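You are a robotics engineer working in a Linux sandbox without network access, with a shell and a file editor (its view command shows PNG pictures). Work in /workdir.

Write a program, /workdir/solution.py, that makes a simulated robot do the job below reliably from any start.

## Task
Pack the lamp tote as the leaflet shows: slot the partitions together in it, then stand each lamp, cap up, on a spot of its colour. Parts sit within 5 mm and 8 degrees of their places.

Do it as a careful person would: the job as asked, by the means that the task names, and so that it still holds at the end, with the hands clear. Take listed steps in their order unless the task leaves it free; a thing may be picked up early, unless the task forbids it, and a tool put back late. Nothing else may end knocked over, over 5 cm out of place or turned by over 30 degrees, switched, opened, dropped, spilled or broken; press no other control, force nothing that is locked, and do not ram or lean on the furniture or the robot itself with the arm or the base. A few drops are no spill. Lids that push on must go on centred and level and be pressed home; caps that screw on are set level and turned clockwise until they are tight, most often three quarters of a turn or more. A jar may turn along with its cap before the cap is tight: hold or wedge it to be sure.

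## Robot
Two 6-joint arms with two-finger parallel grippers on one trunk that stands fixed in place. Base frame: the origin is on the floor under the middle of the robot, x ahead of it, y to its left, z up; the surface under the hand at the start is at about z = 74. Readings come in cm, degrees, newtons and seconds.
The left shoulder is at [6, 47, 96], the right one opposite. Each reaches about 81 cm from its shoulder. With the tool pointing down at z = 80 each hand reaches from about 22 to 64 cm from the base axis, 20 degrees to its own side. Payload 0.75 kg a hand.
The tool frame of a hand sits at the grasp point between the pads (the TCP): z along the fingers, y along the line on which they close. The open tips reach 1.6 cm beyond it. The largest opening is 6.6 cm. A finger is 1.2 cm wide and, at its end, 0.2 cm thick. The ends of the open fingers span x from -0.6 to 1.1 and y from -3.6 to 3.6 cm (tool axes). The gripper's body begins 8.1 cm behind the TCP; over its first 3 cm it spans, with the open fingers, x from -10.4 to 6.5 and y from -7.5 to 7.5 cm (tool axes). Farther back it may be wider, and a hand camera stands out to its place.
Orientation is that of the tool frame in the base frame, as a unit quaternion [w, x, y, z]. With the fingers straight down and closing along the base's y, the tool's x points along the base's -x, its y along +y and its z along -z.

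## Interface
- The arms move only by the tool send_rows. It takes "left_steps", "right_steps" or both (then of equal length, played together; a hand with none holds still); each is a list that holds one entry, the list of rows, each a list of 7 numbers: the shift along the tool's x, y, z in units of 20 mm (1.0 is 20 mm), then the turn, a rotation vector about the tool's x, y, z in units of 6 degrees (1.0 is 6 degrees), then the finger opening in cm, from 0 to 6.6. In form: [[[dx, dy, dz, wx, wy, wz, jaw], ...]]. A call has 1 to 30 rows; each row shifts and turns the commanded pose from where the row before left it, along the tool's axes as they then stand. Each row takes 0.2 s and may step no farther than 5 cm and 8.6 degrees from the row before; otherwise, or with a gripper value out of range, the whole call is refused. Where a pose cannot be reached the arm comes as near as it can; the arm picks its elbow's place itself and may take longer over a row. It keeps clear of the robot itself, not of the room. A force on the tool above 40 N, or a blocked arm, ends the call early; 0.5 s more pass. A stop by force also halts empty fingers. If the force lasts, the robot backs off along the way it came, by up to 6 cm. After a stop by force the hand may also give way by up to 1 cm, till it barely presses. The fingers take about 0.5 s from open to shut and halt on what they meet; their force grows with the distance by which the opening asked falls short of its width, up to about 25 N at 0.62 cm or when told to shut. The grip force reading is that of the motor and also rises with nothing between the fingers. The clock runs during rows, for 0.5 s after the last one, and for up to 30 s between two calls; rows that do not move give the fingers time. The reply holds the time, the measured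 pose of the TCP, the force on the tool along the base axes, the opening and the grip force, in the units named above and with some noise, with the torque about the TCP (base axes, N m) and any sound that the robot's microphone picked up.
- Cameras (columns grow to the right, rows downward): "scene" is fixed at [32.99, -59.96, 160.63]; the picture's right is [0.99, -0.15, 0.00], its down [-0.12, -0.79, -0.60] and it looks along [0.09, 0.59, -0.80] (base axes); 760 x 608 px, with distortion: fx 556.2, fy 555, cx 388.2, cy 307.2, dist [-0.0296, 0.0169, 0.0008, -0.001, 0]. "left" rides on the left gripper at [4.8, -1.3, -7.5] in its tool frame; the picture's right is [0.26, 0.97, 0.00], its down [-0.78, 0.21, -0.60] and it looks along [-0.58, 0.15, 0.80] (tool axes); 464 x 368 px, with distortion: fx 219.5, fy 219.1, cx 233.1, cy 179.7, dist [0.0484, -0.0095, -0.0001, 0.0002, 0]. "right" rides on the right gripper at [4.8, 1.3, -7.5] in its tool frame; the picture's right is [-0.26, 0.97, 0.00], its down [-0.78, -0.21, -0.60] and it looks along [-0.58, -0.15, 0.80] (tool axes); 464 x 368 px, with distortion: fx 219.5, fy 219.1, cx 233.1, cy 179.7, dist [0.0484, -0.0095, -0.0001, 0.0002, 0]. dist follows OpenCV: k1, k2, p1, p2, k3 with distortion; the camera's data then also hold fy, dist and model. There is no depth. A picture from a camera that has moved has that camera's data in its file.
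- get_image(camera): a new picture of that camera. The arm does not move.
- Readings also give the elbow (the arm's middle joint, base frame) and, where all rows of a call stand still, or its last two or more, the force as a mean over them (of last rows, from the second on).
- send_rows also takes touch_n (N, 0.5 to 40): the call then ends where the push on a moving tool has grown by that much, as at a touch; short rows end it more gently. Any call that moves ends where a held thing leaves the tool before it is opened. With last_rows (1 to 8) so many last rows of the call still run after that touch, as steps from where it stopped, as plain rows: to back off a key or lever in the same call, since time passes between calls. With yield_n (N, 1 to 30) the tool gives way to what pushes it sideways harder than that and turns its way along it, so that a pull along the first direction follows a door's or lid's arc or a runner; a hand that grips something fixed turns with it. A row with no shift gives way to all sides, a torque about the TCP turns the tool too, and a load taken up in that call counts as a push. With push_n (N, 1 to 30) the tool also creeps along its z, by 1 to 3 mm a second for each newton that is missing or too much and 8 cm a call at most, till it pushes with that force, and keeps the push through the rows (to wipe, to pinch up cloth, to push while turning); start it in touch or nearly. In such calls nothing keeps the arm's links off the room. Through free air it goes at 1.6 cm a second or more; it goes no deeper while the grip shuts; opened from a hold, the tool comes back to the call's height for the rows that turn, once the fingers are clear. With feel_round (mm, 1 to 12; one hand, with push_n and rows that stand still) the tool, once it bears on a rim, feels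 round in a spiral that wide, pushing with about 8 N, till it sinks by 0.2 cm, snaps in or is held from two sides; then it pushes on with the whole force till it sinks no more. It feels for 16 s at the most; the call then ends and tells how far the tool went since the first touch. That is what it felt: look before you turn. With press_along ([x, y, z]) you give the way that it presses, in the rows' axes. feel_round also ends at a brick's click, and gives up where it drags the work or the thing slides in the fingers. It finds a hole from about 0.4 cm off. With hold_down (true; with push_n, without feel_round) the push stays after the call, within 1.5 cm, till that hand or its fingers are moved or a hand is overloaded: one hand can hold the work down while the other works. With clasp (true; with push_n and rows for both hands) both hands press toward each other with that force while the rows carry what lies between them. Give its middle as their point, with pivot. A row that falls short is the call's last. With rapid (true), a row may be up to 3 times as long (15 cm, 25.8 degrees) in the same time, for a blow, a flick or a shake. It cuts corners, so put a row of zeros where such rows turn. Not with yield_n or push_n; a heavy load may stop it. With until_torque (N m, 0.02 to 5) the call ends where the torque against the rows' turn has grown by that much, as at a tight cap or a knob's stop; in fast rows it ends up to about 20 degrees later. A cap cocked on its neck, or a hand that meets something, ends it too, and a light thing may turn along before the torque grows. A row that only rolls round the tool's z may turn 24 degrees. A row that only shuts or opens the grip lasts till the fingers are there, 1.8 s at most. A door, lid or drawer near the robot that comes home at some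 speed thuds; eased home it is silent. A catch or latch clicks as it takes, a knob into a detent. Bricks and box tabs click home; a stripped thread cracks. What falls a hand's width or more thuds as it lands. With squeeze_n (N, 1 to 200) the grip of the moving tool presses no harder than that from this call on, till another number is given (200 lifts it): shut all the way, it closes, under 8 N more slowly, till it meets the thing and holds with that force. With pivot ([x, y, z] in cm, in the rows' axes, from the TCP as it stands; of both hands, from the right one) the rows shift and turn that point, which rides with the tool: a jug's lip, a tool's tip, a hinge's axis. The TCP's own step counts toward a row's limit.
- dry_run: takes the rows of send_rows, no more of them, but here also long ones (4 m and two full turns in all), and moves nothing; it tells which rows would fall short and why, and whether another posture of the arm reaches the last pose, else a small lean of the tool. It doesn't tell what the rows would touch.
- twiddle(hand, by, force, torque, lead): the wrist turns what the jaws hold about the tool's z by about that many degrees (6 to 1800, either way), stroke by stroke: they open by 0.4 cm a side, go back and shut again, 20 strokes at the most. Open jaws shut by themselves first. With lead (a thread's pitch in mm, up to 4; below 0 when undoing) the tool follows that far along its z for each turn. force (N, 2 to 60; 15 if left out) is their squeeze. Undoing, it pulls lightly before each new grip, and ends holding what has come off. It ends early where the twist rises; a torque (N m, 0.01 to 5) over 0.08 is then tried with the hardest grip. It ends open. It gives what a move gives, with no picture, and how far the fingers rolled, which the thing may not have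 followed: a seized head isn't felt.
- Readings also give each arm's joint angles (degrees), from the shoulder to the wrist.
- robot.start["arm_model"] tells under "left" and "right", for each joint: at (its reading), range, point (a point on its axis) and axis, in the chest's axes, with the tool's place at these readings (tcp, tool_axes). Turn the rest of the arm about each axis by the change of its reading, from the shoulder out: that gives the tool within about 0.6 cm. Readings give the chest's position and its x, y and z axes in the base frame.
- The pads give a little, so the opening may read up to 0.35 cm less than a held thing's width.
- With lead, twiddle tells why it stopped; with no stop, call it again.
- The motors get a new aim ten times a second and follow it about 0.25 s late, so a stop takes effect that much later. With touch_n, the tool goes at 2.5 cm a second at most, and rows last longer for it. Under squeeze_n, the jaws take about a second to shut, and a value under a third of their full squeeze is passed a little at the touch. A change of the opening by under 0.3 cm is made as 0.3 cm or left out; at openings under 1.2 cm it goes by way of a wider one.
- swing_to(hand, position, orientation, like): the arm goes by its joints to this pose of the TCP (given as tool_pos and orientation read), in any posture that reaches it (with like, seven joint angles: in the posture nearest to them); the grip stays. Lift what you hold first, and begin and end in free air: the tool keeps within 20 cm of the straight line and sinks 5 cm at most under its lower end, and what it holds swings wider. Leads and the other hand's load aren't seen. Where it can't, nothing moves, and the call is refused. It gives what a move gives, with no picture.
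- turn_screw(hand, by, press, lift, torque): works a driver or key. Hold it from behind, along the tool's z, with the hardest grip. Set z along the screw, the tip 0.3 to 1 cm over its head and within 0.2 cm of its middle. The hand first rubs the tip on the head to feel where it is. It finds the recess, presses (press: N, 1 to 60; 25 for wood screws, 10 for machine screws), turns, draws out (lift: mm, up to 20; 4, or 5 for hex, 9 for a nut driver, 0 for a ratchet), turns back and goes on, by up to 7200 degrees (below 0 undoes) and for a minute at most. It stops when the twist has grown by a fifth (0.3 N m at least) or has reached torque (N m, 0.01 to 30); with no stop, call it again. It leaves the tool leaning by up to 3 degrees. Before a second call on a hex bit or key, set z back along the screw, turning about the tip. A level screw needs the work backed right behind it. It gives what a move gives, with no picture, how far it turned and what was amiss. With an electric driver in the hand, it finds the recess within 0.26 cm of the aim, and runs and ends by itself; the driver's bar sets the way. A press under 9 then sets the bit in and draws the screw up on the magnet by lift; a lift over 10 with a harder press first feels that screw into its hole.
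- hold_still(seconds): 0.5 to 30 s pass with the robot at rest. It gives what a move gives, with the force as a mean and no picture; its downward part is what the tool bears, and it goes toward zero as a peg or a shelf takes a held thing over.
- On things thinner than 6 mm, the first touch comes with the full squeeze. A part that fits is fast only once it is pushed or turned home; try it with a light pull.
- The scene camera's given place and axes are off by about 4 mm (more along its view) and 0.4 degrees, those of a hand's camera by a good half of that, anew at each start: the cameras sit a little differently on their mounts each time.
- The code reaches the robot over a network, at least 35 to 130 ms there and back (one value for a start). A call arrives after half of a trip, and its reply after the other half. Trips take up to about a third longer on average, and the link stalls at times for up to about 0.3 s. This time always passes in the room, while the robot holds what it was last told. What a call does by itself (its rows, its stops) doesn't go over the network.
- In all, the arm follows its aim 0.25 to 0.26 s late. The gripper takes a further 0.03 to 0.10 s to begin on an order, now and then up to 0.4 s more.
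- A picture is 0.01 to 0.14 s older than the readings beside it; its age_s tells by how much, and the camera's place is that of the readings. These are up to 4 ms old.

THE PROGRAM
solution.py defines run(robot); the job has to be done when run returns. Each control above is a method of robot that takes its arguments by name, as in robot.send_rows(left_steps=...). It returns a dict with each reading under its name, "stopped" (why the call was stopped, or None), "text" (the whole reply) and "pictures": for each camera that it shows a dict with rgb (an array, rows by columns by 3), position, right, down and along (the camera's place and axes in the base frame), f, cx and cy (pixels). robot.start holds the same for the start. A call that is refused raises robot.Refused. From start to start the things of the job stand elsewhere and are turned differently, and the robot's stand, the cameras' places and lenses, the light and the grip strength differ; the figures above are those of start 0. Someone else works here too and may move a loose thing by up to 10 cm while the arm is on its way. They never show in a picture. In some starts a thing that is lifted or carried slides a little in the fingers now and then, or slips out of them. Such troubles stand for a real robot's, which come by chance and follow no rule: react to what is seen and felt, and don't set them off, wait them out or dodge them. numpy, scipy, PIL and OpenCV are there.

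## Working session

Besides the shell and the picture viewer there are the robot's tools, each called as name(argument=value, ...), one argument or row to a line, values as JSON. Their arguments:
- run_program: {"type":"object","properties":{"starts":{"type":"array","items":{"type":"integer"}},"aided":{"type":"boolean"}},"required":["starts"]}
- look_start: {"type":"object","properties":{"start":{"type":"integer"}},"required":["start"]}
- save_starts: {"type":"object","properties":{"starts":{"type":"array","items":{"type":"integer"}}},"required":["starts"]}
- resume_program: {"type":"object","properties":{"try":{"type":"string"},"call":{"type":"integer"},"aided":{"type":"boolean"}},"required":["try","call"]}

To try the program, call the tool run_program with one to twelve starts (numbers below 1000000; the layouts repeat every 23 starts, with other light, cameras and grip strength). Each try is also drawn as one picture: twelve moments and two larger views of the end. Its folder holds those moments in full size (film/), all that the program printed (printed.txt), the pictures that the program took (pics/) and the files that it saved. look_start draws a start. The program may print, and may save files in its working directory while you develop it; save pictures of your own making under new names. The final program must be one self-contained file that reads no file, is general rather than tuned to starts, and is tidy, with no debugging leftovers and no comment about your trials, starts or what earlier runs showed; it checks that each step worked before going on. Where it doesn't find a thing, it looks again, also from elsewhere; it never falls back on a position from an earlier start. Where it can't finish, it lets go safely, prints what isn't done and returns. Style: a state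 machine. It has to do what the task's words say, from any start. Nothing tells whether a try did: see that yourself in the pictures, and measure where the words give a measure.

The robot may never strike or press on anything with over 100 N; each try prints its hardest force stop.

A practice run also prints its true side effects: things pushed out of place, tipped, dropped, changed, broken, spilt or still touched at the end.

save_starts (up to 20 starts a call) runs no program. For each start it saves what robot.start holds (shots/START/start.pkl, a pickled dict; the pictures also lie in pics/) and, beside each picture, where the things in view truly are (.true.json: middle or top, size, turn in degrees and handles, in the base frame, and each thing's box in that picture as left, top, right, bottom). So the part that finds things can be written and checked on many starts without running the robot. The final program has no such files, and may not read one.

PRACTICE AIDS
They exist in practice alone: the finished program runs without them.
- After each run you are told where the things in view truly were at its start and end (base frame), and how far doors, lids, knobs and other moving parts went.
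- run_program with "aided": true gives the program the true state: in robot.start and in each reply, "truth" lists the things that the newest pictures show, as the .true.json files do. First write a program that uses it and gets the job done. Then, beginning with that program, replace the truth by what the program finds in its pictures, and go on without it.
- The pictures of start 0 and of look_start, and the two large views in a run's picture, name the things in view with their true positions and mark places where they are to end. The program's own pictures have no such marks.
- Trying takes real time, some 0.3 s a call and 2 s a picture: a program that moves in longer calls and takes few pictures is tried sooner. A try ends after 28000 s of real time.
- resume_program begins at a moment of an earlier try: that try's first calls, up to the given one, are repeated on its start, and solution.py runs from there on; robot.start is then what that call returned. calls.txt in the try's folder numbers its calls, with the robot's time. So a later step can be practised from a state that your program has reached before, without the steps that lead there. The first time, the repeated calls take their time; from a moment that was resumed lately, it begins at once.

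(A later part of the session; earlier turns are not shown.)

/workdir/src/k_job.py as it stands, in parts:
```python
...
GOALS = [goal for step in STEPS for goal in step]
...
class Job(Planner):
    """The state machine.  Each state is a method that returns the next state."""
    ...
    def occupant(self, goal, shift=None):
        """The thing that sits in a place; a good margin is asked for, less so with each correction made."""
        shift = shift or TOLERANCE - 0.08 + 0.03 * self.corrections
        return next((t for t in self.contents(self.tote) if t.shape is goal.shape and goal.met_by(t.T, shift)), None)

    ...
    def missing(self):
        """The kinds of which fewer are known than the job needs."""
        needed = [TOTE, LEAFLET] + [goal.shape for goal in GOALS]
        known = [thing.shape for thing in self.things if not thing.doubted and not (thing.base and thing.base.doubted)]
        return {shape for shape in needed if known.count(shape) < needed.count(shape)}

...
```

View /workdir/tmp/a.png

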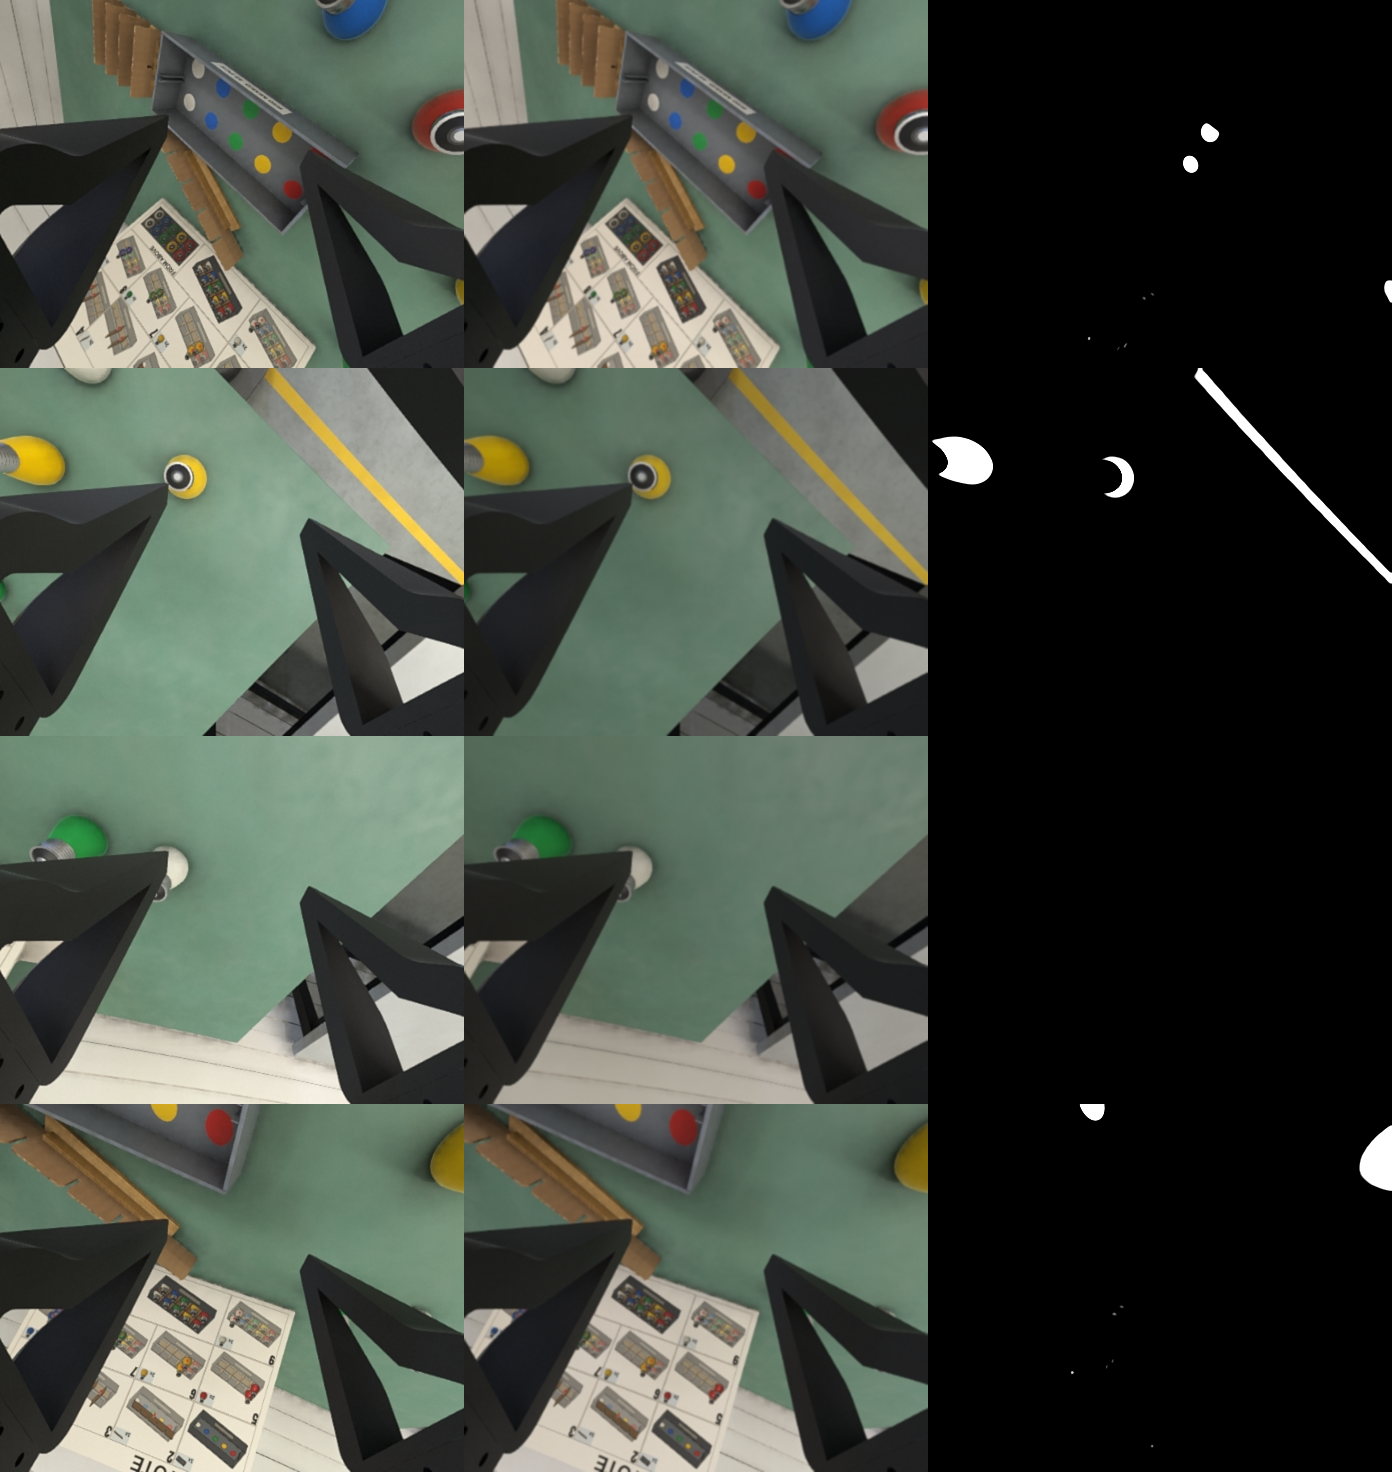

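```bash
cd /workdir && cat dev/dbg.py dev/build.py dev/show.py dev/chk.py; cat src/j_plan.py
```

```text
import pickle, time
np.set_printoptions(precision=2, suppress=True, linewidth=200)
_LOG = open('log.txt', 'w')
def _log(*a):
    print(*a, file=_LOG); _LOG.flush()
_S = dict(truth=None, n=0, calls=0, job=None, clock=0, pics=0)
_KEY = {'tote': 'tote', 'long': 'long partition', 'short': 'short partition'}
def _truth(shape, T):
    if not _S['truth']: return ''
    c = apply(T, [0, 0, {'tote': 2.7}.get(shape.name, getattr(shape, 'HEIGHT', 0) / 2)])
    w = shape.name.split()[0]
    ts = [t for t in _S['truth'] if (t['name'].startswith(w) or w == 'tote' and 'tote' in t['name'])]
    if not ts: return 'no truth'
    t = min(ts, key=lambda t: np.linalg.norm(c - t['centre']))
    return 'est-true %s dyaw %.1f tilt %.1f/%s' % (c - t['centre'], 0 if shape.round else wrap(2 * (flat_of(T)[2] - t['yaw'] * DEG)) / 2 / DEG, np.degrees(np.arccos(min(1, T[2, 2]))), t.get('tilt'))
class _Robot:
    def __init__(s, r): s.r = r; s.start = r.start; s.Refused = r.Refused
    def __getattr__(s, n):
        f = getattr(s.r, n)
        def g(**k):
            o = f(**k); _S['calls'] += 1
            if o.get('truth'): _S['truth'] = o['truth']
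            if 'clock' in o: _S['clock'] = o['clock']
            if o.get('stopped') or 'out of reach' in o['text']: _log('   STOPPED', n, o['stopped'], [l for l in o['text'].split('\n') if l.split(':')[0].strip() not in o])
            elif n != 'get_image':
                extra = [l for l in o['text'].split('\n') if not l.split(':')[0].strip() in o and l.strip()]
                if extra and extra != _S.get('extra'): _log('   text', extra)
                _S['extra'] = extra
            if n == 'get_image': _S['pic'] = o['pictures'][k['camera']]['rgb']; _S['pics'] += 1
            else: _S['reply'] = o
            return o
        return g
def _wrap(cls, name, after=None, before=None):
    f = getattr(cls, name)
    def g(self, *a, **k):
        if before: before(self, *a, **k)
        r = f(self, *a, **k)
        if after: after(self, r, *a, **k)
        return r
    g.__name__ = name
    setattr(cls, name, g)
_ALL = [TOTE, LEAFLET, LONG, SHORT] + HOLDERS + LAMPS
def _state(J):
    ix = lambda t: None if t is None else J.things.index(t)
    return dict(x=J.rig.x.copy(), P=J.rig.P.copy(), mat=J.mat.copy(),
                things=[(_ALL.index(t.shape), t.T, ix(t.base), t.cov) for t in J.things],
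                arms=[dict(q=a.q, width=a.width, jaw=a.jaw, load=ix(a.load), hold=a.hold) for a in J.arms])
def _snapped(J, v, *a):
    v.n = _S['n']; _S['n'] += 1
    d = {k: x for k, x in v.__dict__.items() if k not in ('rgb', '_kinds', 'blocked')}
    pickle.dump(dict(view=d, png=cv2.imencode('.jpg', np.asarray(_S['pic'])[..., :3], [1, 97, cv2.IMWRITE_JPEG_SAMPLING_FACTOR, cv2.IMWRITE_JPEG_SAMPLING_FACTOR_444])[1], blocked=cv2.imencode('.png', v.blocked)[1], state=_state(J), truth=_S['truth'], call=_S['calls']), _VIEWS); _VIEWS.flush()
_VIEWS = open('views.pkl', 'wb')
_wrap(Looker, 'snap', _snapped); _wrap(Looker, 'overview', _snapped)
_fi = Fit.__init__
def _fit(self, *a, **k):
    _fi(self, *a, **k); _S['fit'] = self
Fit.__init__ = _fit
_wrap(Rig, 'learn', before=lambda r, fn, fit: _S.update(tf=(fit.hits, fit.seen, twist_between(r.tote, fit.T) / ([DEG] * 3 + [1] * 3))))
_wrap(Looker, 'track_tote', lambda J, r, v: _log('   v%d %s tote' % (v.n, v.side), r, *(('%d/%d' % _S['tf'][:2], _S['tf'][2], 'jumps', J.tote_jumps, _truth(TOTE, J.rig.tote)) if r else ('%d/%d' % (_S['fit'].hits, _S['fit'].seen),))))
_wrap(Looker, 'review', lambda J, r, v, *a: _log('   v%d confirms' % v.n, [t.shape.name[:6] for t in v.confirms], 'missing', [s.name for s in J.missing()]))
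_wrap(Looker, 'fit_load', before=lambda J, arm, vs, *a: _S.update(hold=arm.hold),
      after=lambda J, r, arm, vs, *a: _log('   v%s load' % [v.n for v in vs], arm.hold is not _S['hold'], '%d/%d' % (_S['fit'].hits, _S['fit'].seen), 'slid', twist_between(np.eye(4), pose(None, -PAD * UP) @ arm.hold @ inv(_S['hold']) @ pose(None, PAD * UP)) / ([DEG] * 3 + [1] * 3), 'w', arm.width, _truth(arm.load.shape, J.where(arm.load))))
_wrap(Arm, 'settle', before=lambda a, T, *r: _S.update(m0=(a.miss(T), _S['calls'])), after=lambda a, r, T, *x: _log('   settle %.2f -> %.2f in %d' % (_S['m0'][0], a.miss(T), _S['calls'] - _S['m0'][1])))
_wrap(Arm, 'grip', lambda a, r, *x: _log('   grip', a.side, x, 'width', a.width, 'force', _S['reply'][a.side + '_finger_force']))
_wrap(Job, 'lower', lambda J, r, arm, P: _log('   lower', r, 'off', (lambda x: np.r_[P[:3, :3].T @ x[:3] / DEG, P[:3, :3].T @ x[3:]])(twist_between(P, J.where(arm.load))), 'F', _S['reply'][arm.side + '_contact_force']))
_wrap(Looker, 'add_lamp', lambda J, r, vs, lamp, g: _log('   v%s add_lamp' % [v.n for v in vs], lamp.name, len(g), lamp not in J.missing(), _truth(lamp, J.where(J.things[-1]))))
_wrap(Looker, 'recheck', lambda J, r, vs: _log('   packed', ' '.join('%s %.2f/%.1f' % (t.shape.name[:2], *min(g.error(t.T) for s in STEPS for g in s if g.shape is t.shape)) for t in J.contents(J.tote))))
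def _acc(t):
    G = t.grip; p = apply(G, PAD * UP)
    return '%s x %.1f z %.1f tilt %.0f flip %d lean %.0f cost %.2f' % (t.arm.side, p[0], p[2], np.degrees(np.arccos(-G[2, 2])), G[1, 1] < 0, np.degrees(np.arccos(min(1, t.turn[2, 2]))), t.cost)
def _enter(name):
    def before(J):
        _log('%s t=%.0f call=%d cpu=%.0f' % (name.upper(), _S['clock'], _S['calls'], time.process_time()), *((J.thing.shape.name, J.where(J.thing)[:3, 3], _acc(J.take), 'goal', J.goal and J.goal.T[:2, 3]) if name == 'fetch' else (_acc(J.put),) if name == 'insert' else ()))
    return before
for _n in _STATES if '_STATES' in globals() else ('calibrate', 'survey', 'choose', 'fetch', 'tow', 'carry', 'set_down', 'hand_over', 'insert', 'recover', 'search', 'inspect', 'finish'):
    if hasattr(Job, _n): _wrap(Job, _n, before=_enter(_n))
_print = print
def print(*a, **k):
    _print(*a, **k)
    if 'file' not in k: _print('>>>', *a, file=_LOG)
def run(robot):
    pickle.dump({k: v for k, v in robot.start.items()}, open('start.pkl', 'wb'))
    J = Job(_Robot(robot))
    try:
        J.execute()
    except Exception:
        import traceback; print(traceback.format_exc())
    print('calls', _S['calls'], 'pics', _S['pics'], 'clock', _S['clock'], 'cpu %.0f' % time.process_time())
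    for t in J.things: _log(t.shape.name, J.where(t)[:3, 3], flat_of(J.where(t))[2] / DEG)

_FOL = open('follow.pkl', 'wb')
def _fb(a, path, learn=True): _S['fb'] = (a.q.copy(), None if a.order is None else a.order.copy(), a.lean.copy(), a.trim.copy(), _S['clock'])
def _fa(a, r, path, learn=True): pickle.dump((a.side, _S['fb'], np.array(path), a.order, a.q.copy(), learn, a.load is not None, _S['clock']), _FOL); _FOL.flush()
_wrap(Arm, 'follow', _fa, _fb)
import sys,glob
s=''.join(open(f).read() for f in sorted(glob.glob('/workdir/src/*.py')))
for f in sys.argv[1:]: s+='\n\n'+open(f).read()
open('/workdir/solution.py','w').write(s.rstrip()+'\n')
compile(s,'solution.py','exec')
import sys; sys.path.insert(0,'/workdir/dev')
from lib import *
r=Replay(int(sys.argv[1]) if sys.argv[1].isdigit() else sys.argv[1]); ns=sys.argv[2:]
sc=1.4 if len(ns)<=4 else 1.0
ims=[r.show(int(n.rstrip('+')),sc,n.endswith('+')) for n in ns]
h,w=368*sc,464*sc
mont([cv2.resize(i,(int(w),int(h))) for i in ims],'/workdir/tmp/a.png',2 if len(ns)<=4 else 3,1)
"""errors of the packed things by the last truth of each"""
import sys; sys.path.insert(0,'/workdir/dev')
from lib import *
def errs(truth):
    tote=[t for t in truth if 'tote' in t['name']]
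    if not tote: return {}
    T=tp(tote[0]); out={}
    for k,g in enumerate(g for s in STEPS for g in s):
        w=g.shape.name.split()[0]; c=apply(T@g.T,[0,0,g.shape.HEIGHT/2])
        ts=[t for t in truth if t['name'].startswith(w) and np.linalg.norm(c-t['centre'])<2]
        if ts:
            t=ts[0]; d=T[:3,:3].T@(t['centre']-c); a=0 if g.shape.round else wrap(2*(t['yaw']*DEG-flat_of(T@g.T)[2]))/2/DEG
            out[k]=(w[:2],d,a,t['tilt'])
    return out
def line(e): return ' '.join('%s(%.1f,%.1f%s%s)'%(w,d[0],d[1],'' if w not in('sh','lo') else ' %.0fd'%a,' t%d'%t if t>1 else '') for w,d,a,t in (e[k] for k in sorted(e)))
if __name__=='__main__':
  for run in sys.argv[1:]:
    r=Replay(run.split(':')[0]); e={}
    for n,x in enumerate(r.rec):
        new=errs(x['truth'] or []); e.update(new)
        if ':' in run and int(run.split(':')[1])<=n<=int(run.split(':')[2]): print(n,x['view']['side'][0],line(new))
    print(run,len(e),'max %.2f %.0f'%(max(np.linalg.norm(v[1]) for v in e.values()),max(max(abs(v[2]),v[3]) for v in e.values())),line(e))
# ---------------------------------------------------------------- choosing grips

# A load enters the tote plumb from this far above its place; elsewhere less will do.
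TOTE_DEPTH, TABLE_DEPTH = 5.7, 3.0
DETOUR_COST = 3.0


def around_z(T):
    return [pose(turn_z(a * DEG)) @ T for a in range(0, 360, 45)]


class Access:
    """How an arm gets at a thing in some place: its tool goes to place @ turn @ grip."""

    def __init__(self, arm, turn, grip, depth, cost):
        self.arm, self.turn, self.grip, self.depth, self.cost = arm, turn, grip, depth, cost


class Site:
    """A place of a thing as one arm sees it; works out and remembers the access for each grip.

    slack (0 to 1) sets the margins: wide in a plan, narrower as it is carried out.
    """

    def __init__(self, planner, arm, thing, place, base, slack, turns=None):
        self.planner, self.arm, self.shape, self.place, self.slack = planner, arm, thing.shape, place, slack
        self.in_tote = base is planner.tote
        self.depth = TOTE_DEPTH if self.in_tote else TABLE_DEPTH
        self.turns = turns or thing.shape.TURNS
        self.space = planner.space(without=[thing])
        self.known = {}

    def access(self, grip):
        key = grip.tobytes()
            self.known[key] = self.work_out(grip)

    def options(self):
        """The cost and the access of each grip that the arm has on the thing here, cheapest first."""
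        return sorted(((cost + access.cost, access) for grip, cost in self.shape.grips
                       for access in [self.access(grip)] if access), key=first)

    def work_out(self, grip):
        options, best = [], None
        for turn in self.turns:
            T = self.place @ turn @ grip
            q = self.planner.solve(self.arm, T, self.slack)
            if q is not None:
                askew = min((T[2, 1] / 0.13) ** 2, 4 * abs(T[2, 1]) / 0.26)
                steep = 5 * self.in_tote * ramp(-T[2, 2], 0.62, 0.5)
                options.append((self.planner.strain(self.arm, T, q) + askew + steep, turn))
        for strain, turn in sorted(options, key=first):
            if best is not None and strain >= best.cost:
                break
            cost = strain + self.crowding(self.place @ turn @ grip, grip)
            if cost < (np.inf if best is None else best.cost):
                best = Access(self.arm, turn, grip, self.depth, cost)
        return best

    def crowding(self, T, grip):
        """What the lack of room on the way down to the tool pose T costs; infinite without any."""
        hand, load = hand_balls(self.shape.jaw(self.place)), moved_balls(inv(grip), self.shape.balls())
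        least = 0.25 * self.slack
        if self.space.gaps(moved_balls(T, hand)).min() < least:
            return np.inf
        path = self.planner.column(self.arm, T, np.vstack([hand, load]), self.depth, self.slack)
        if path is None:
            return np.inf
        balls = np.array([self.planner.balls(self.arm, q, hand) for q in path])
        gaps = self.space.gaps(balls.reshape(-1, 4)).reshape(len(path), -1).min(0)
        fingers, rest = gaps[:FINGER_BALLS].min(), gaps[FINGER_BALLS:].min()
        for q in path:
            above = self.planner.rig.tool(self.arm.side, q)
            if np.linalg.norm(above[:2, 3] - T[:2, 3]) > 0.1 and self.space.gaps(moved_balls(above, load)).min() < 0:
                return np.inf
        if fingers < least or rest < 0.2 + 2 * least:
            return np.inf
        return 1.5 * ramp(fingers, 0.7, 0.2) + 3 * ramp(fingers, 0.4, 0.1) + 1.5 * ramp(rest, 2.0, 0.6)


class Planner(Looker):
    """Chooses who takes a thing how, so that it can be put in its place."""

    BACK_OFF = pose(None, -5.0 * UP)

    def __init__(self, robot):
        super().__init__(robot)
        self.clearings = []

    def strain(self, arm, T, q):
        """What a posture costs for coming near the arm's limits."""
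        _, shoulder, _, roll, bend, turn = q / DEG
        return (0.6 * ramp(self.stretch(arm, T), 55, 60) ** 2 + 0.3 * (roll / 90) ** 2 + 0.3 * (turn / 120) ** 2
                + ramp(bend, 35, 14) + 0.4 * ramp(shoulder, 63, 69))

    def sites(self, thing, place, base, slack):
        return {arm: Site(self, arm, thing, place, base, slack) for arm in self.arms}

    def direct(self, sources, targets):
        """The cost and the access of the best grip with which one arm can both take and put."""
        best = np.inf, None
        for arm in self.arms:
            for grip, cost in sources[arm].shape.grips:
                if cost >= best[0]:
                    break
                put = targets[arm].access(grip)
                take = put and sources[arm].access(grip)
                if take and cost + take.cost + put.cost < best[0]:
                    best = cost + take.cost + put.cost, take
        return best

    def indirect(self, thing, sources, targets, lay=True):
        """The like for a grip after which the thing is set down or changes hands on its way."""
        if thing.shape.round:
            options = sorted((option for arm in self.arms for option in sources[arm].options()), key=first)
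            for lying, (cost, take) in itertools.product((False, True)[:1 + lay], options[:8]):
                onward = self.relay(take.arm, thing, take.grip, targets, lying)
                if onward:
                    return DETOUR_COST + cost + onward[0], take
            return np.inf, None
        plans = []
        for arm in self.arms:
            holds = [(cost, take.grip) for cost, take in sources[arm].options()]
            found = holds and self.meeting(arm, thing, holds, self.puts(targets[self.other(arm)]), 1.3)
            if found:
                plans.append((DETOUR_COST + found[0], sources[arm].access(found[1])))
        return min(plans, key=first, default=(np.inf, None))

    def towing(self, thing):
        """Access to a partition that is too far off to be lifted, and the twist that draws its holder nearer."""
        holder, options = thing.base, []
        home, inside = holder.T, self.contents(holder)
        room = self.space(0, without=[holder] + inside)
        body = np.vstack([holder.shape.balls()] + [moved_balls(t.T, t.shape.balls()) for t in inside])
        for arm in self.arms:
            site = Site(self, arm, thing, self.where(thing), holder, 0.5, thing.shape.LEANS)
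            takes = site.options()[:12]
            for far, turn in itertools.product((2, 3, 4), (0, -8, 8, -16, 16)) if takes else []:
                way = np.r_[turn * DEG * UP, far * unit((arm.chain.shoulder - home[:3, 3]) * [1, 1, 0])]
                if min(room.gaps(moved_balls(twisted(home, way * t), body)).min() for t in (0.5, 1)) > 0.7:
                    holder.T = twisted(home, way)
                    after = Site(self, arm, thing, self.where(thing), holder, 1.0)
                    holder.T = home
                    options += [(cost + end.cost + 0.1 * far + 0.02 * abs(turn), take, way)
                                for cost, take in takes for end in [after.access(take.grip)] if end]
        return min(options, key=first, default=(0, None, None))[1:]

    def find_clearings(self, shun=()):
        """List places on the bare mat, far from those to shun, with the room around; the handiest first."""
        known = self.mat & (self.space(0).gaps(np.c_[TABLE, np.tile([TABLE_Z + 1, 0], (len(TABLE), 1))]) > 0.5)
        shape = len(np.unique(TABLE[:, 0])), -1
        room = 0.8 * cv2.distanceTransform(np.pad(known.reshape(shape), 1).astype(np.uint8), cv2.DIST_L2, 5)[1:-1, 1:-1]
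        room = room.ravel()
        far = np.max([np.linalg.norm(TABLE - arm.chain.shoulder[:2], axis=1) for arm in self.arms], axis=0)
        cost = np.where(room > 3.6, ramp(far, 54, 80) * 3 + 1.5 * ramp(room, 6.5, 3.6), np.inf)
        for xy in shun:
            cost[np.linalg.norm(TABLE - xy, axis=1) < 15] = np.inf
        self.clearings = []
        while np.isfinite(cost.min()) and len(self.clearings) < 40:
            k = cost.argmin()
            self.clearings.append((TABLE[k], room[k]))
            cost[np.linalg.norm(TABLE - TABLE[k], axis=1) < 3] = np.inf

    def rests(self, arm, thing, grip, postures):
        """The clearings at which the arm can set a thing down in one of these postures: the sites and the access."""
        space = self.space(0, without=[thing])
        for (xy, _), posture in itertools.product(self.clearings, postures):
            place = flat_pose(*xy, 0) @ posture
            if space.gaps(moved_balls(place, thing.shape.balls())).min() > 0.9:
                sites = self.sites(thing, place, None, 1.0)
                put = sites[arm].access(grip)
                if put:
                    yield sites, put

    def relay(self, arm, thing, grip, targets, lying=False):
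        """Cost, place and access for setting a lamp down where it can be taken on toward its spot."""
        postures = around_z(thing.shape.fallen(thing.shape.LYING)) if lying else [np.eye(4)]
        for sites, put in itertools.islice(self.rests(arm, thing, grip, postures), 30):
            cost = (self.indirect(thing, sites, targets, False) if lying else self.direct(sites, targets))[0]
            if np.isfinite(cost):
                return cost + put.cost, sites[arm].place, put
        return None

    def aside(self, arm, thing, grip):
        """The like for a thing that is just to be set down."""
        for sites, put in self.rests(arm, thing, grip, around_z(np.eye(4))[:1 if thing.shape.round else 8]):
            return put.cost, sites[arm].place, put
        return None

    def obstacle(self, spots):
        """The nearest lamp that stands close by one of these spots and can be set aside, with the access to it."""
        self.find_clearings(spots)
        lamps = [(cdist([thing.T[:2, 3]], spots).min(), thing) for thing in self.contents(None) if thing.shape.round]
        for far, thing in sorted(lamps, key=first):
            for site in self.sites(thing, thing.T, None, 0.5).values() if 1 < far < 14 else []:
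                for _, take in site.options()[:4]:
                    if self.aside(take.arm, thing, take.grip):
                        return thing, take
        return None, None

    def hands_apart(self, shape, one, other):
        """The least gap between two hands that come to these grips of a thing, or leave them."""
        hand = hand_balls(shape.JAW)
        a, b = (np.vstack([moved_balls(grip @ pose(None, -back * UP), hand) for back in (0, 2.5)])
                for grip in (one, other))
        return (cdist(a[:, :3], b[:, :3]) - a[:, 3:] - b[:, 3]).min()

    def puts(self, target):
        """Costs and grips with which a partition can be put in a site, whichever way round."""
        return [(cost, turn @ put.grip) for cost, put in target.options() for turn in target.shape.TURNS]

    def meeting(self, giver, thing, holds, others, apart):
        """The best way to hand a partition over, given each hand's choice of (cost, grip).

        Returns the cost, the two grips and the pose in the air, or None.
        """
        if not others:
            return None
        costs, bodies = zip(*[(np.array([cost for cost, _ in grips]), [apply(grip, -12 * UP) for _, grip in grips])
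                              for grips in (holds, others)])
        pairs = np.argwhere(cdist(*bodies) > 14.5)
        pairs = pairs[np.argsort(costs[0][pairs[:, 0]] + costs[1][pairs[:, 1]])]
        roomy = ((i, j) for i, j in pairs if self.hands_apart(thing.shape, holds[i][1], others[j][1]) > apart)
        for i, j in itertools.islice(roomy, 60):
            found = self.air_pose(thing, {giver: holds[i][1], self.other(giver): others[j][1]})
            if found:
                return costs[0][i] + costs[1][j] + found[0], holds[i][1], others[j][1], found[1]
        return None

    def pass_on(self, giver, thing, targets):
        """The meeting that takes a held partition on: to the hand that puts it in, or there and back for a new grip."""
        taker, hold = self.other(giver), [(0, inv(giver.hold))]
        found = self.meeting(giver, thing, hold, self.puts(targets[taker]), 0.9)
        if found:
            return found
        free = [(cost, turn @ grip) for grip, cost in thing.shape.grips for turn in thing.shape.TURNS
                if self.hands_apart(thing.shape, hold[0][1], turn @ grip) > 1.3]
        back = free and self.meeting(taker, thing, free, self.puts(targets[giver]), 1.3)
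        return self.meeting(giver, thing, hold, [(0, back[1])], 0.9) if back else None

    def air_pose(self, thing, grips):
        """Cost and pose of a thing that both arms hold with ease, if possible over bare mat."""
        places = [(xy, ramp(room, 8, 3.6)) for xy, room in self.clearings[:5]] + [((34, 0), 2.0)]
        options = []
        for (xy, risk), yaw, pitch in itertools.product(places, (60, 90, 120, 240, 270, 300), (-30, -15, 0, 15, 30)):
            T = pose(turn_z(yaw * DEG) @ turn_y(pitch * DEG), [*xy, 0])
            parts = np.vstack([thing.shape.balls()] + [moved_balls(grip, hand_balls(thing.shape.JAW))
                                                       for grip in grips.values()])
            T[2, 3] = TRAVEL_Z + 1.6 - (apply(T, parts[:, :3])[:, 2] - parts[:, 3]).min()
            near, back = ({arm: self.solve(arm, T @ grip @ way) for arm, grip in grips.items()}
                          for way in (np.eye(4), self.BACK_OFF))
            if all(near[arm] is not None and back[arm] is not None for arm in grips):
                strain = sum(self.strain(arm, T @ grips[arm], near[arm]) for arm in grips)
                options.append((risk + strain, T, near, back))
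        space, hand = self.space(TRAVEL_Z), hand_balls(thing.shape.JAW)
        for cost, T, *postures in sorted(options, key=first):
            a, b = (np.vstack([self.balls(arm, q[arm], hand) for q in postures]) for arm in grips)
            if space.gaps(np.vstack([a, b])).min() > 1.5 and Space(0, balls=a).gaps(b).min() > 0.8:
                return cost, T
        return None
```

```bash
cd /workdir && cat src/h_cell.py src/g_arm.py src/f_space.py src/e_rig.py
```

```text
# ---------------------------------------------------------------- moving about

# How far from the shoulder the wrist is sent by choice, and at need.
REACH, FULL_REACH = 59.6, 60.35
# Hands and loads travel above this level, over the caps of all lamps wherever they may stand.
TRAVEL_Z = TABLE_Z + 9.0
STAND = box(np.eye(4), (-40, -62, 0), (18.8, 62, 83.4))
# The far side of the table is kept out of until the leaflet, the one tall thing, has been found.
UNSEEN = box(np.eye(4), (60, -60, 0), (110, 60, 102))


class Thing:
    """A body with its pose T: in the room, or in the frame of the base that it stands in."""

    def __init__(self, shape, T, base=None, cov=None):
        self.shape, self.T, self.base, self.cov = shape, T, base, cov
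        self.doubted = False


class Mover:
    """Plans and makes the arms' moves among the things that are known."""

    def __init__(self, robot):
        self.robot = robot
        self.rig = Rig(robot.start)
        self.arms = [Arm(robot, self.rig, side) for side in SIDES]
        self.tote = Thing(TOTE, None)
        self.things = []
        self.rng = np.random.default_rng(1)

    def other(self, arm):
        return self.arms[arm is self.arms[0]]

    def where(self, thing):
        for arm in self.arms:
            if arm.load is thing:
                return arm.T @ arm.hold
        if thing is self.tote:
            return self.rig.tote
        return thing.T if thing.base is None else self.where(thing.base) @ thing.T

    def resting(self):
        return [thing for thing in self.things if all(thing is not arm.load for arm in self.arms)]

    def hand(self, arm):
        """The balls of the gripper and of its load, in the tool's frame."""
        balls = hand_balls(max(arm.width, arm.jaw))
        return balls if arm.load is None else np.vstack([balls, moved_balls(arm.hold, arm.load.shape.balls())])

    def balls(self, arm, q, hand):
        return arm_balls(arm.chain, self.rig.tool(arm.side, q), q, hand)

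    def space(self, level=TABLE_Z, without=(), arm=None):
        """The room with the things at rest and, where given, an arm as it stands."""
        boxes, posts = [STAND], []
        if not any(thing.shape is LEAFLET for thing in self.things):
            boxes.append(UNSEEN)
        for thing in self.resting():
            if thing not in without:
                (posts if thing.shape.round else boxes).extend(thing.shape.boxes(self.where(thing)))
        balls = () if arm is None else self.balls(arm, arm.q, self.hand(arm)) + [0, 0, 0, 1.0]
        return Space(level, boxes, posts, balls)

    def gap(self, arm, space, path, hand):
        return min(space.gaps(np.vstack([self.balls(arm, q, hand) for q in path[k:k + 8]])).min()
                   for k in range(0, len(path), 8))

    def solve(self, arm, T, slack=1.0):
        """Motor angles for the tool pose, or None near a limit of the arm; slack (0 to 1) says how near."""
        q, margin = self.rig.motors(arm.side, T), (1 + 3 * slack) * DEG
        if q is None or q[4] < 10 * DEG + margin or self.stretch(arm, T) > FULL_REACH + slack * (REACH - FULL_REACH):
            return None
        return q if ((q > arm.chain.low + margin) & (q < arm.chain.high - margin)).all() else None

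    def wrist(self, arm, T):
        """The way from the shoulder to the wrist."""
        return T[:3, 3] - arm.chain.hand * T[:3, 2] - arm.chain.shoulder - self.rig.errors(arm.side)[2, 3:]

    def stretch(self, arm, T):
        return np.linalg.norm(self.wrist(arm, T))

    def drawn_in(self, arm, T, reach):
        """T, shifted level toward the shoulder as far as it takes to be in reach."""
        w = self.wrist(arm, T)
        far = np.hypot(w[0], w[1]) - np.sqrt(max(reach ** 2 - w[2] ** 2, 1.0))
        return shifted(T, -max(far, 0) * unit(w * [1, 1, 0]))

    def ascent(self, arm, T, hand, straight):
        """Tool poses from T up to the travel level: plumb at first, then leaning in where the arm runs out."""
        rise = max(TRAVEL_Z + 0.6 - (apply(T, hand[:, :3])[:, 2] - hand[:, 3]).min(), straight)
        reach = max(REACH - 0.05, self.stretch(arm, shifted(T, straight * UP)))
        return [shifted(T, h * UP) if h <= straight else self.drawn_in(arm, shifted(T, h * UP), reach)
                for h in np.linspace(0, rise, int(np.ceil(rise)) + 1)]

    def column(self, arm, T, hand, straight, slack=0.0):
        """The motor angles of such an ascent, or None if it is beyond the arm."""
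        path = [self.solve(arm, above, slack) for above in self.ascent(arm, T, hand, straight)]
        if any(q is None for q in path) or abs(np.diff(path, axis=0)).max(initial=0) > 10 * DEG:
            return None
        return path

    def line(self, arm, a, b, step):
        """Motor angles from a (left out) to b, so close that no part of the hand steps farther."""
        A, B = arm.chain.fk(a), arm.chain.fk(b)
        span = max(np.linalg.norm(B[:3, 3] - A[:3, 3]), abs(b - a) @ [30, 25, 20, 10, 12, 12])
        n = max(1, int(np.ceil(span / step)))
        return [a + (b - a) * (k + 1) / n for k in range(n)]

    def detours(self, arm, q):
        """Postures above q, nearer to the shoulder or drawn back along the tool, that a route may pass through."""
        T, out = self.rig.tool(arm.side, q), [q]
        above = [self.drawn_in(arm, shifted(T, rise * UP), reach)
                 for rise, reach in ((2.5, 59), (7, 56), (12, 48), (14, 38))]
        for via in (self.solve(arm, tool) for tool in above + [T @ pose(None, -9 * UP)]):
            if via is not None and abs(via - q).max() < 100 * DEG:
                out.append(via)
        return out

    def route(self, arm, goal, start=None):
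        """Corners of a free way to the motor angles goal above the travel level, or None."""
        start = arm.q if start is None else start
        hand, space = self.hand(arm), self.space(TRAVEL_Z, arm=self.other(arm))
        need = [min(1.5, self.gap(arm, space, [q], hand) - 0.15) for q in (start, goal)]
        if need[1] < -0.6:
            return None

        def free(a, b):
            path = self.line(arm, a, b, 2.5)
            least = min(need[0] if a is start else 1.5, need[1] if b is goal else 1.5)
            return self.gap(arm, space, path, hand) >= least

        ups = [a for a in self.detours(arm, start) if a is start or free(start, a)]
        downs = [b for b in self.detours(arm, goal) if b is goal or free(b, goal)]
        pairs = sorted(itertools.product(range(len(ups)), range(len(downs))), key=sum)
        for i, j in pairs:
            if free(ups[i], downs[j]):
                return [ups[i]] * (i > 0) + [downs[j]] * (j > 0) + [goal]
        for _ in range(60):
            a, b = ups[self.rng.integers(len(ups))], downs[self.rng.integers(len(downs))]
            via = (a + b) / 2 + self.rng.normal(size=6) * [20, 15, 15, 15, 15, 30] * DEG - [0, 0.3, 0, 0, 0, 0]
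            if self.solve(arm, self.rig.tool(arm.side, via)) is not None and via[4] > 14 * DEG \
                    and free(a, via) and free(via, b):
                return [a] * (a is not start) + [via] + [b] * (b is not goal) + [goal]
        return None

    def travel(self, arm, column):
        """Go to the last of these motor angles, with the other arm out of the way of all of them."""
        other = self.other(arm)
        beside = Space(0, balls=self.balls(other, other.q, self.hand(other)))
        corners = None if self.gap(arm, beside, column, self.hand(arm)) < 2.5 else self.route(arm, column[-1])
        if corners is None:
            self.park(other)
        self.run(arm, corners or self.route(arm, column[-1]))

    def run(self, arm, corners):
        if corners is None:
            raise Trouble('there is no free way for the %s arm' % arm.side)
        path, last = [], arm.q
        for q in corners:
            path += self.line(arm, last, q, 4.0 if arm.load is None else 3.0)
            last = q
        ease = [(arm.q * 2 + path[0]) / 3] + path[:-1]
        if not arm.follow(ease + [(ease[-1] + path[-1] * 2) / 3, path[-1]]):
            raise Trouble('the %s arm was stopped: %s' % (arm.side, arm.stopped))

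    def park(self, arm):
        side = np.sign(arm.chain.shoulder[1])
        goal = self.solve(arm, pose(tool_axes(0, 0), [34, 50 * side, 102]))
        corners = self.route(arm, goal)
        if corners is not None and abs(goal - arm.q).max() > 3 * DEG:
            self.run(arm, corners)

    def vantages(self, arm, target, distances, cost, keep_out=()):
        """Free postures with the target in clear sight, cheapest first.

        cost rates the direction of sight and the distance; keep_out lists further balls to avoid.
        """
        seat = self.rig.seat(arm.side)
        ray = seat[:3, :3] @ turn_x(13 * DEG) @ UP
        away = target - arm.chain.shoulder
        options = []
        for turn, tilt, roll, distance in itertools.product(
                (-50, -25, 0, 25, 50), (-20, 0, 20, 40, 55), (-90, -45, 0, 45, 90), distances):
            R = tool_axes(np.arctan2(away[1], away[0]) + turn * DEG, tilt * DEG) @ turn_z(roll * DEG)
            sight = R @ ray
            T = pose(R, target - distance * sight - R @ seat[:3, 3])
            q = self.solve(arm, T) if T[2, 3] > TRAVEL_Z + 2 else None
            if q is not None:
                options.append((cost(sight, distance) + 0.15 * np.linalg.norm(q - arm.q), q))
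        hand, space = self.hand(arm), self.space(TRAVEL_Z - 1.0, arm=self.other(arm))
        space.balls = np.vstack([space.balls, np.reshape(keep_out, (-1, 4))])
        for _, q in sorted(options, key=first):
            eye = self.rig.camera(arm.side, q)[:3, 3]
            beam = np.c_[eye + (target - eye) * np.linspace(0, 0.7, 10)[:, None], np.linspace(0, 1.5, 10)]
            if self.gap(arm, space, [q], hand) > 1.5 and Space(0, balls=space.balls).gaps(beam).min() > 0:
                yield q


# ---------------------------------------------------------------- arms

OPEN = 6.6


class Trouble(Exception):
    """A step did not work out as planned."""


class Arm:
    """One arm, steered in joint space.

    Each joint trails its command by its load and by a friction that changes sides with the
    direction of travel.  Both are added to the commands, and what is left is learned from the
    readings.
    """

    ROW_SHIFT, ROW_TURN = 4.6, 8.0 * DEG
    # A move ends in a slight rolling to and fro (degrees), which brings the joints closer to their aims.
    SHIVER = (0.4, -0.8, 0.8, -0.8, 0.4, 0)

    def __init__(self, robot, rig, side):
        self.robot, self.rig, self.side, self.chain = robot, rig, side, rig.chains[side]
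        self.take_readings(robot.start)
        self.order = None
        self.lean = np.zeros(6)
        self.trim = np.zeros((2, 6))
        self.jaw = OPEN
        self.load = self.hold = None

    def take_readings(self, reply):
        self.q = self.chain.read(reply, self.side)
        self.width = reply[self.side + '_gripper_width']
        self.stopped = reply.get('stopped') or ('out of reach' if 'out of reach' in reply['text'] else None)

    @property
    def T(self):
        return self.rig.tool(self.side, self.q)

    def trail(self, q, lean):
        """How far the commands must lie from q, with each joint last moved toward lean (-1 to 1)."""
        T, elbow, wrist, axes = self.chain.frames(q)
        hand = wrist + 10 * T[:3, 2] - T[:3, 0]
        level = np.cross(axes, UP)
        upper = (0.8 * elbow + 0.8 * wrist + hand - 2.6 * self.chain.shoulder) @ level[1] / 100
        fore = (0.8 * wrist + hand - 1.8 * elbow) @ level[2] / 50
        roll, pitch = level[3:5] @ (hand - wrist) / 10
        sag = np.array([0, -1.4 * upper, -0.35 * fore, -0.4 * roll, -0.33 * pitch, 0])
        friction = np.array([0.1, 0.36 + 0.78 * abs(upper), 0.42, 0.08, 0.2, 0.12])
        trim = (self.trim[0] * (1 - lean) + self.trim[1] * (1 + lean)) / 2
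        return (sag + friction * lean) * DEG + trim

    def sync(self):
        """Give an outright command, so that later rows count from a known pose."""
        order = self.q + self.trail(self.q, np.zeros(6))
        T = self.chain.fk(order)
        x, y, z, w = Rotation.from_matrix(T[:3, :3]).as_quat().tolist()
        self.take_readings(self.robot.swing_to(hand=self.side, position=T[:3, 3].tolist(),
                                               orientation=[w, x, y, z]))
        self.order, self.lean = order, np.zeros(6)

    def rows(self, a, b):
        """Rows that take the command from the joint angles a to b."""
        A, B = self.chain.fk(a), self.chain.fk(b)
        step = inv(A) @ B
        turn = rotvec(step[:3, :3])
        if np.linalg.norm(step[:3, 3]) > self.ROW_SHIFT or np.linalg.norm(turn) > self.ROW_TURN:
            return self.rows(a, (a + b) / 2) + self.rows((a + b) / 2, b)
        return [np.r_[step[:3, 3] / 2, turn / (6 * DEG), self.jaw].tolist()]

    def send(self, rows, **options):
        for k in range(0, len(rows), 30):
            self.take_readings(self.robot.send_rows(**{self.side + '_steps': [rows[k:k + 30]]}, **options))
            if self.stopped:
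                self.order = None
                return False
        return True

    def follow(self, path, learn=True):
        """Pass through these motor angles, one row each; tell whether nothing stopped the arm."""
        if self.order is None:
            self.sync()
        rows, last, start = [], self.q, self.q
        for q in path:
            lean = np.clip(self.lean + (q - last) / (0.02 * DEG), -1, 1)
            order = q + self.trail(q, lean)
            rows += self.rows(self.order, order)
            self.order, self.lean, last = order, lean, q
        if not self.send(rows + [[0, 0, 0, 0, 0, roll / 6, self.jaw] for roll in self.SHIVER]):
            return False
        if learn and abs(last - self.q).max() < 2 * DEG:
            miss, moved = np.clip(last - self.q, -0.8 * DEG, 0.8 * DEG), abs(self.q - start) > 0.02 * DEG
            for j in np.flatnonzero((abs(self.lean) == 1) & (moved | (miss * self.lean > 0))):
                self.trim[:, j] += 0.4 * miss[j]
                self.trim[int(self.lean[j] > 0), j] += 0.15 * miss[j]
        return True

    def miss(self, T):
        """How far the fingers, or any part of the load, lie from where the tool pose T has them."""
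        P = grid((-2, 2), (-2, 2), [PAD]) if self.load is None else apply(self.hold, self.load.shape.balls()[:, :3])
        return np.linalg.norm(apply(T, P) - apply(self.T, P), axis=1).max()

    def settle(self, T, within=0.12, tries=6):
        """Close in on the tool pose T in free air; joints that are near enough are left alone."""
        q = self.rig.motors(self.side, T)
        for _ in range(tries):
            if self.miss(T) < within:
                break
            off = np.array([self.miss(self.rig.tool(self.side, self.q + step)) for step in np.diag(q - self.q)])
            if not self.follow([np.where(off > min(within / 2.5, off.max() / 2), q, self.q)]):
                break

    def holds(self):
        return self.load is not None and self.load.shape.HELD[0] < self.width < self.load.shape.HELD[1]

    def check_load(self):
        if not self.holds():
            raise Trouble('the %s is not in the fingers' % self.load.shape.name)

    def take(self, thing, T, grip):
        """Close on a thing on which the tool pose T has this grip; tell whether it is held.

        The pads draw the thing into their plane.
        """
        self.grip(0, thing.shape.SQUEEZE)
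        if not thing.shape.HELD[0] < self.width < thing.shape.HELD[1]:
            return False
        pads = pose(None, PAD * UP)
        off = twist_between(pads, inv(self.T) @ T @ pads) * [0, 1, 0, 1, 0, 1]
        self.load, self.hold = thing, twisted(pads, off) @ inv(grip @ pads)
        return True

    def grip(self, jaw, squeeze=200):
        if self.order is None:
            self.sync()
        self.jaw = jaw
        self.send([[0, 0, 0, 0, 0, 0, jaw]] * 2, squeeze_n=squeeze)


# ---------------------------------------------------------------- room to move

FINGER_BALLS = 28


@functools.lru_cache(64)
def hand_balls(jaw):
    """Balls (x, y, z, radius) that cover the gripper, fingers first, in the tool's frame."""
    balls = []
    for z in (1.3, 0.7, 0.0, -0.9, -2.0, -3.3, -4.8):
        r = max(0.25, 0.1 + 0.15 * (1.6 - z))
        for x, side in itertools.product((0.55 + 0.17 * (1.6 - z) - r / 2, -0.55 - 0.33 * (1.6 - z) + r / 2), (-1, 1)):
            balls.append([x, side * (jaw / 2 + r - 0.04 * (1.6 - z) * (z > 0)), z, r])
    balls += [[x, side * (jaw / 2 + 1.1), -6.4, 1.7] for x in (-1.5, 1.5) for side in (-1, 1)]
    balls += [[x, y, -9.6, 2.0] for x in (-1.1, 1.1) for y in (-6.2, -3.1, 0, 3.1, 6.2)]
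    balls += [[5.0, y, -8.6, 1.4] for y in (-1.3, 1.3)]
    balls += [[-9.2, y, -12.4, 3.1] for y in (-1, 1)]
    balls += [[-5.0, 0, -13, 2.5], [0, 0, -13.5, 4.4], [0, 0, -17, 4.4], [0, 0, -21, 4.4]]
    return np.array(balls)


def moved_balls(T, balls):
    return np.c_[apply(T, balls[:, :3]), balls[:, 3]]


def arm_balls(chain, T, q, hand):
    """The hand's balls at the tool pose T, followed by those of the two long links."""
    _, elbow, wrist, _ = chain.frames(q)
    t = np.linspace(0, 1, 7)[:-1, None]
    links = np.vstack([elbow + (wrist - elbow) * t, chain.shoulder + (elbow - chain.shoulder) * t])
    return np.vstack([moved_balls(T, hand), np.c_[links, np.full(len(links), 5.0)]])


class Space:
    """Obstacles: the table up to a level, boxes, upright-in-their-frame posts, and balls."""

    def __init__(self, level, boxes=(), posts=(), balls=()):
        solids = list(boxes) + list(posts)
        self.level, self.balls = level, np.reshape(balls, (-1, 4))
        self.round = np.arange(len(solids)) >= len(boxes)
        self.axes = np.reshape([T[:3, :3] for T, _, _ in solids], (-1, 3, 3))
        self.middle = np.reshape([apply(T, (low + high) / 2) for T, low, high in solids], (-1, 3))
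        self.half = np.reshape([(high - low) / 2 for _, low, high in solids], (-1, 3))

    def gaps(self, balls, limit=5.0):
        """Each ball's distance from the nearest obstacle, up to the limit."""
        P, r = balls[:, :3], balls[:, 3]
        gap = np.minimum(P[:, 2] - self.level - r, limit)
        extent = np.einsum('mij,mj->mi', abs(self.axes), self.half) + limit
        close = (abs(P[:, None] - self.middle) < extent + r[:, None, None]).all(-1)
        i, m = np.nonzero(close)
        local = abs(np.einsum('nj,njk->nk', P[i] - self.middle[m], self.axes[m]))
        post = self.round[m]
        local[post, 0], local[post, 1] = np.hypot(local[post, 0], local[post, 1]), 0
        beyond = local - self.half[m]
        distance = np.linalg.norm(np.maximum(beyond, 0), axis=1) + np.minimum(beyond.max(1), 0)
        np.minimum.at(gap, i, distance - r[i])
        if len(self.balls):
            gap = np.minimum(gap, (cdist(P, self.balls[:, :3]) - self.balls[:, 3]).min(1) - r)
        return gap


# ---------------------------------------------------------------- calibration

SIDES = ('left', 'right')


class Rig:
    """Kalman estimate of the tote's place and of each arm's errors.

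    Those of an arm are six joint offsets, a twist of its camera and a twist of its mount.
    """

    MISFIT = spread(0.15, 0.04)

    def __init__(self, start):
        self.chains = {side: Chain(start, side) for side in SIDES}
        self.seats = {side: inv(chain.fk(chain.read(start, side))) @ View(start['pictures'][side]).T
                      for side, chain in self.chains.items()}
        self.x = np.zeros(3 + 2 * 18)
        self.forget()

    def forget(self):
        arm = np.r_[np.array([1.0, 0.5, 0.5, 2.5, 2.5, 2.5]) * DEG, [0.2 * DEG] * 3, [0.2] * 3,
                    [0.15 * DEG] * 3, [0.2] * 3]
        self.P = np.diag(np.r_[1, 1, 1, arm, arm] ** 2)
        self.x[3:] = 0

    def errors(self, side):
        return self.x[3:].reshape(2, 3, 6)[SIDES.index(side)]

    def mount(self, side):
        twist, shoulder = self.errors(side)[2], self.chains[side].shoulder
        R = rot(twist[:3])
        return pose(R, shoulder - R @ shoulder + twist[3:])

    def tool(self, side, q):
        return self.mount(side) @ self.chains[side].fk(q + self.errors(side)[0])

    def motors(self, side, T):
        q = self.chains[side].ik(inv(self.mount(side)) @ T)
        return None if q is None else q - self.errors(side)[0]

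    def seat(self, side):
        return twisted(self.seats[side], self.errors(side)[1])

    def camera(self, side, q):
        return self.tool(side, q) @ self.seat(side)

    def motors_of(self, side, camera, near):
        """The motor angles, close to near, at which the camera's place reads as given."""
        chain, T, q = self.chains[side], camera @ inv(self.seats[side]), near
        weight = 1 / np.r_[[0.02 * DEG] * 3, [0.01] * 3]
        for _ in range(2):
            A = np.vstack([chain.jacobian(q) * weight[:, None], np.eye(6) / (0.5 * DEG)])
            b = np.r_[twist_between(chain.fk(q), T) * weight, (near - q) / (0.5 * DEG)]
            q = q + np.linalg.lstsq(A, b, rcond=None)[0]
        return q

    @property
    def tote(self):
        return flat_pose(*self.x[:3])

    def put_tote(self, T, shift=3.0, turn=10.0):
        self.x[:3] = flat_of(T)
        self.P[:3], self.P[:, :3] = 0, 0
        self.loosen_tote(shift, turn)

    def loosen_tote(self, shift, turn):
        self.P[:3, :3] += np.diag(np.array([shift, shift, turn * DEG]) ** 2)

    def slopes(self, function):
        """How the pose that function gives twists with each estimated number."""
        here, H = function(), np.zeros((6, len(self.x)))
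        for k in range(len(self.x)):
            self.x[k] += 1e-5
            H[:, k] = twist_between(here, function()) / 1e-5
            self.x[k] -= 1e-5
        return H

    def doubt(self, function):
        H = self.slopes(function)
        return H @ self.P @ H.T + self.MISFIT

    def tote_in(self, view):
        """Where the tote is expected, in the frame in which the view was placed."""
        return view.T @ inv(self.camera(view.side, view.q)) @ self.tote

    def learn(self, function, fit):
        """Take in a fit of the pose that function predicts."""
        soften = np.linalg.inv(np.eye(6) + fit.info @ self.MISFIT)
        info, pull = soften @ fit.info, soften @ fit.pull
        before, prior = self.x.copy(), np.linalg.inv(self.P)
        for _ in range(3):
            H = self.slopes(function)
            total = prior + H.T @ info @ H
            self.x += np.linalg.solve(total, H.T @ (pull - info @ twist_between(fit.T, function()))
                                      - prior @ (self.x - before))
        P = np.linalg.inv(total)
        self.P = (P + P.T) / 2
```

```bash
cd /workdir && cat > dev/stop1.py <<'EOF'
_ch = Job.choose
def _choose(J):
    return None if J.occupant(GOALS[0]) is not None else _ch(J)
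_choose.__name__ = 'choose'
Job.choose = _choose
_rc = Job.recover
def _recover(J):
    return None if J.troubles >= 2.9 and J.missing() else _rc(J)
_recover.__name__ = 'recover'
Job.recover = _recover
EOF
python dev/build.py dev/dbg.py dev/stop1.py
```

```text
(no output)
```

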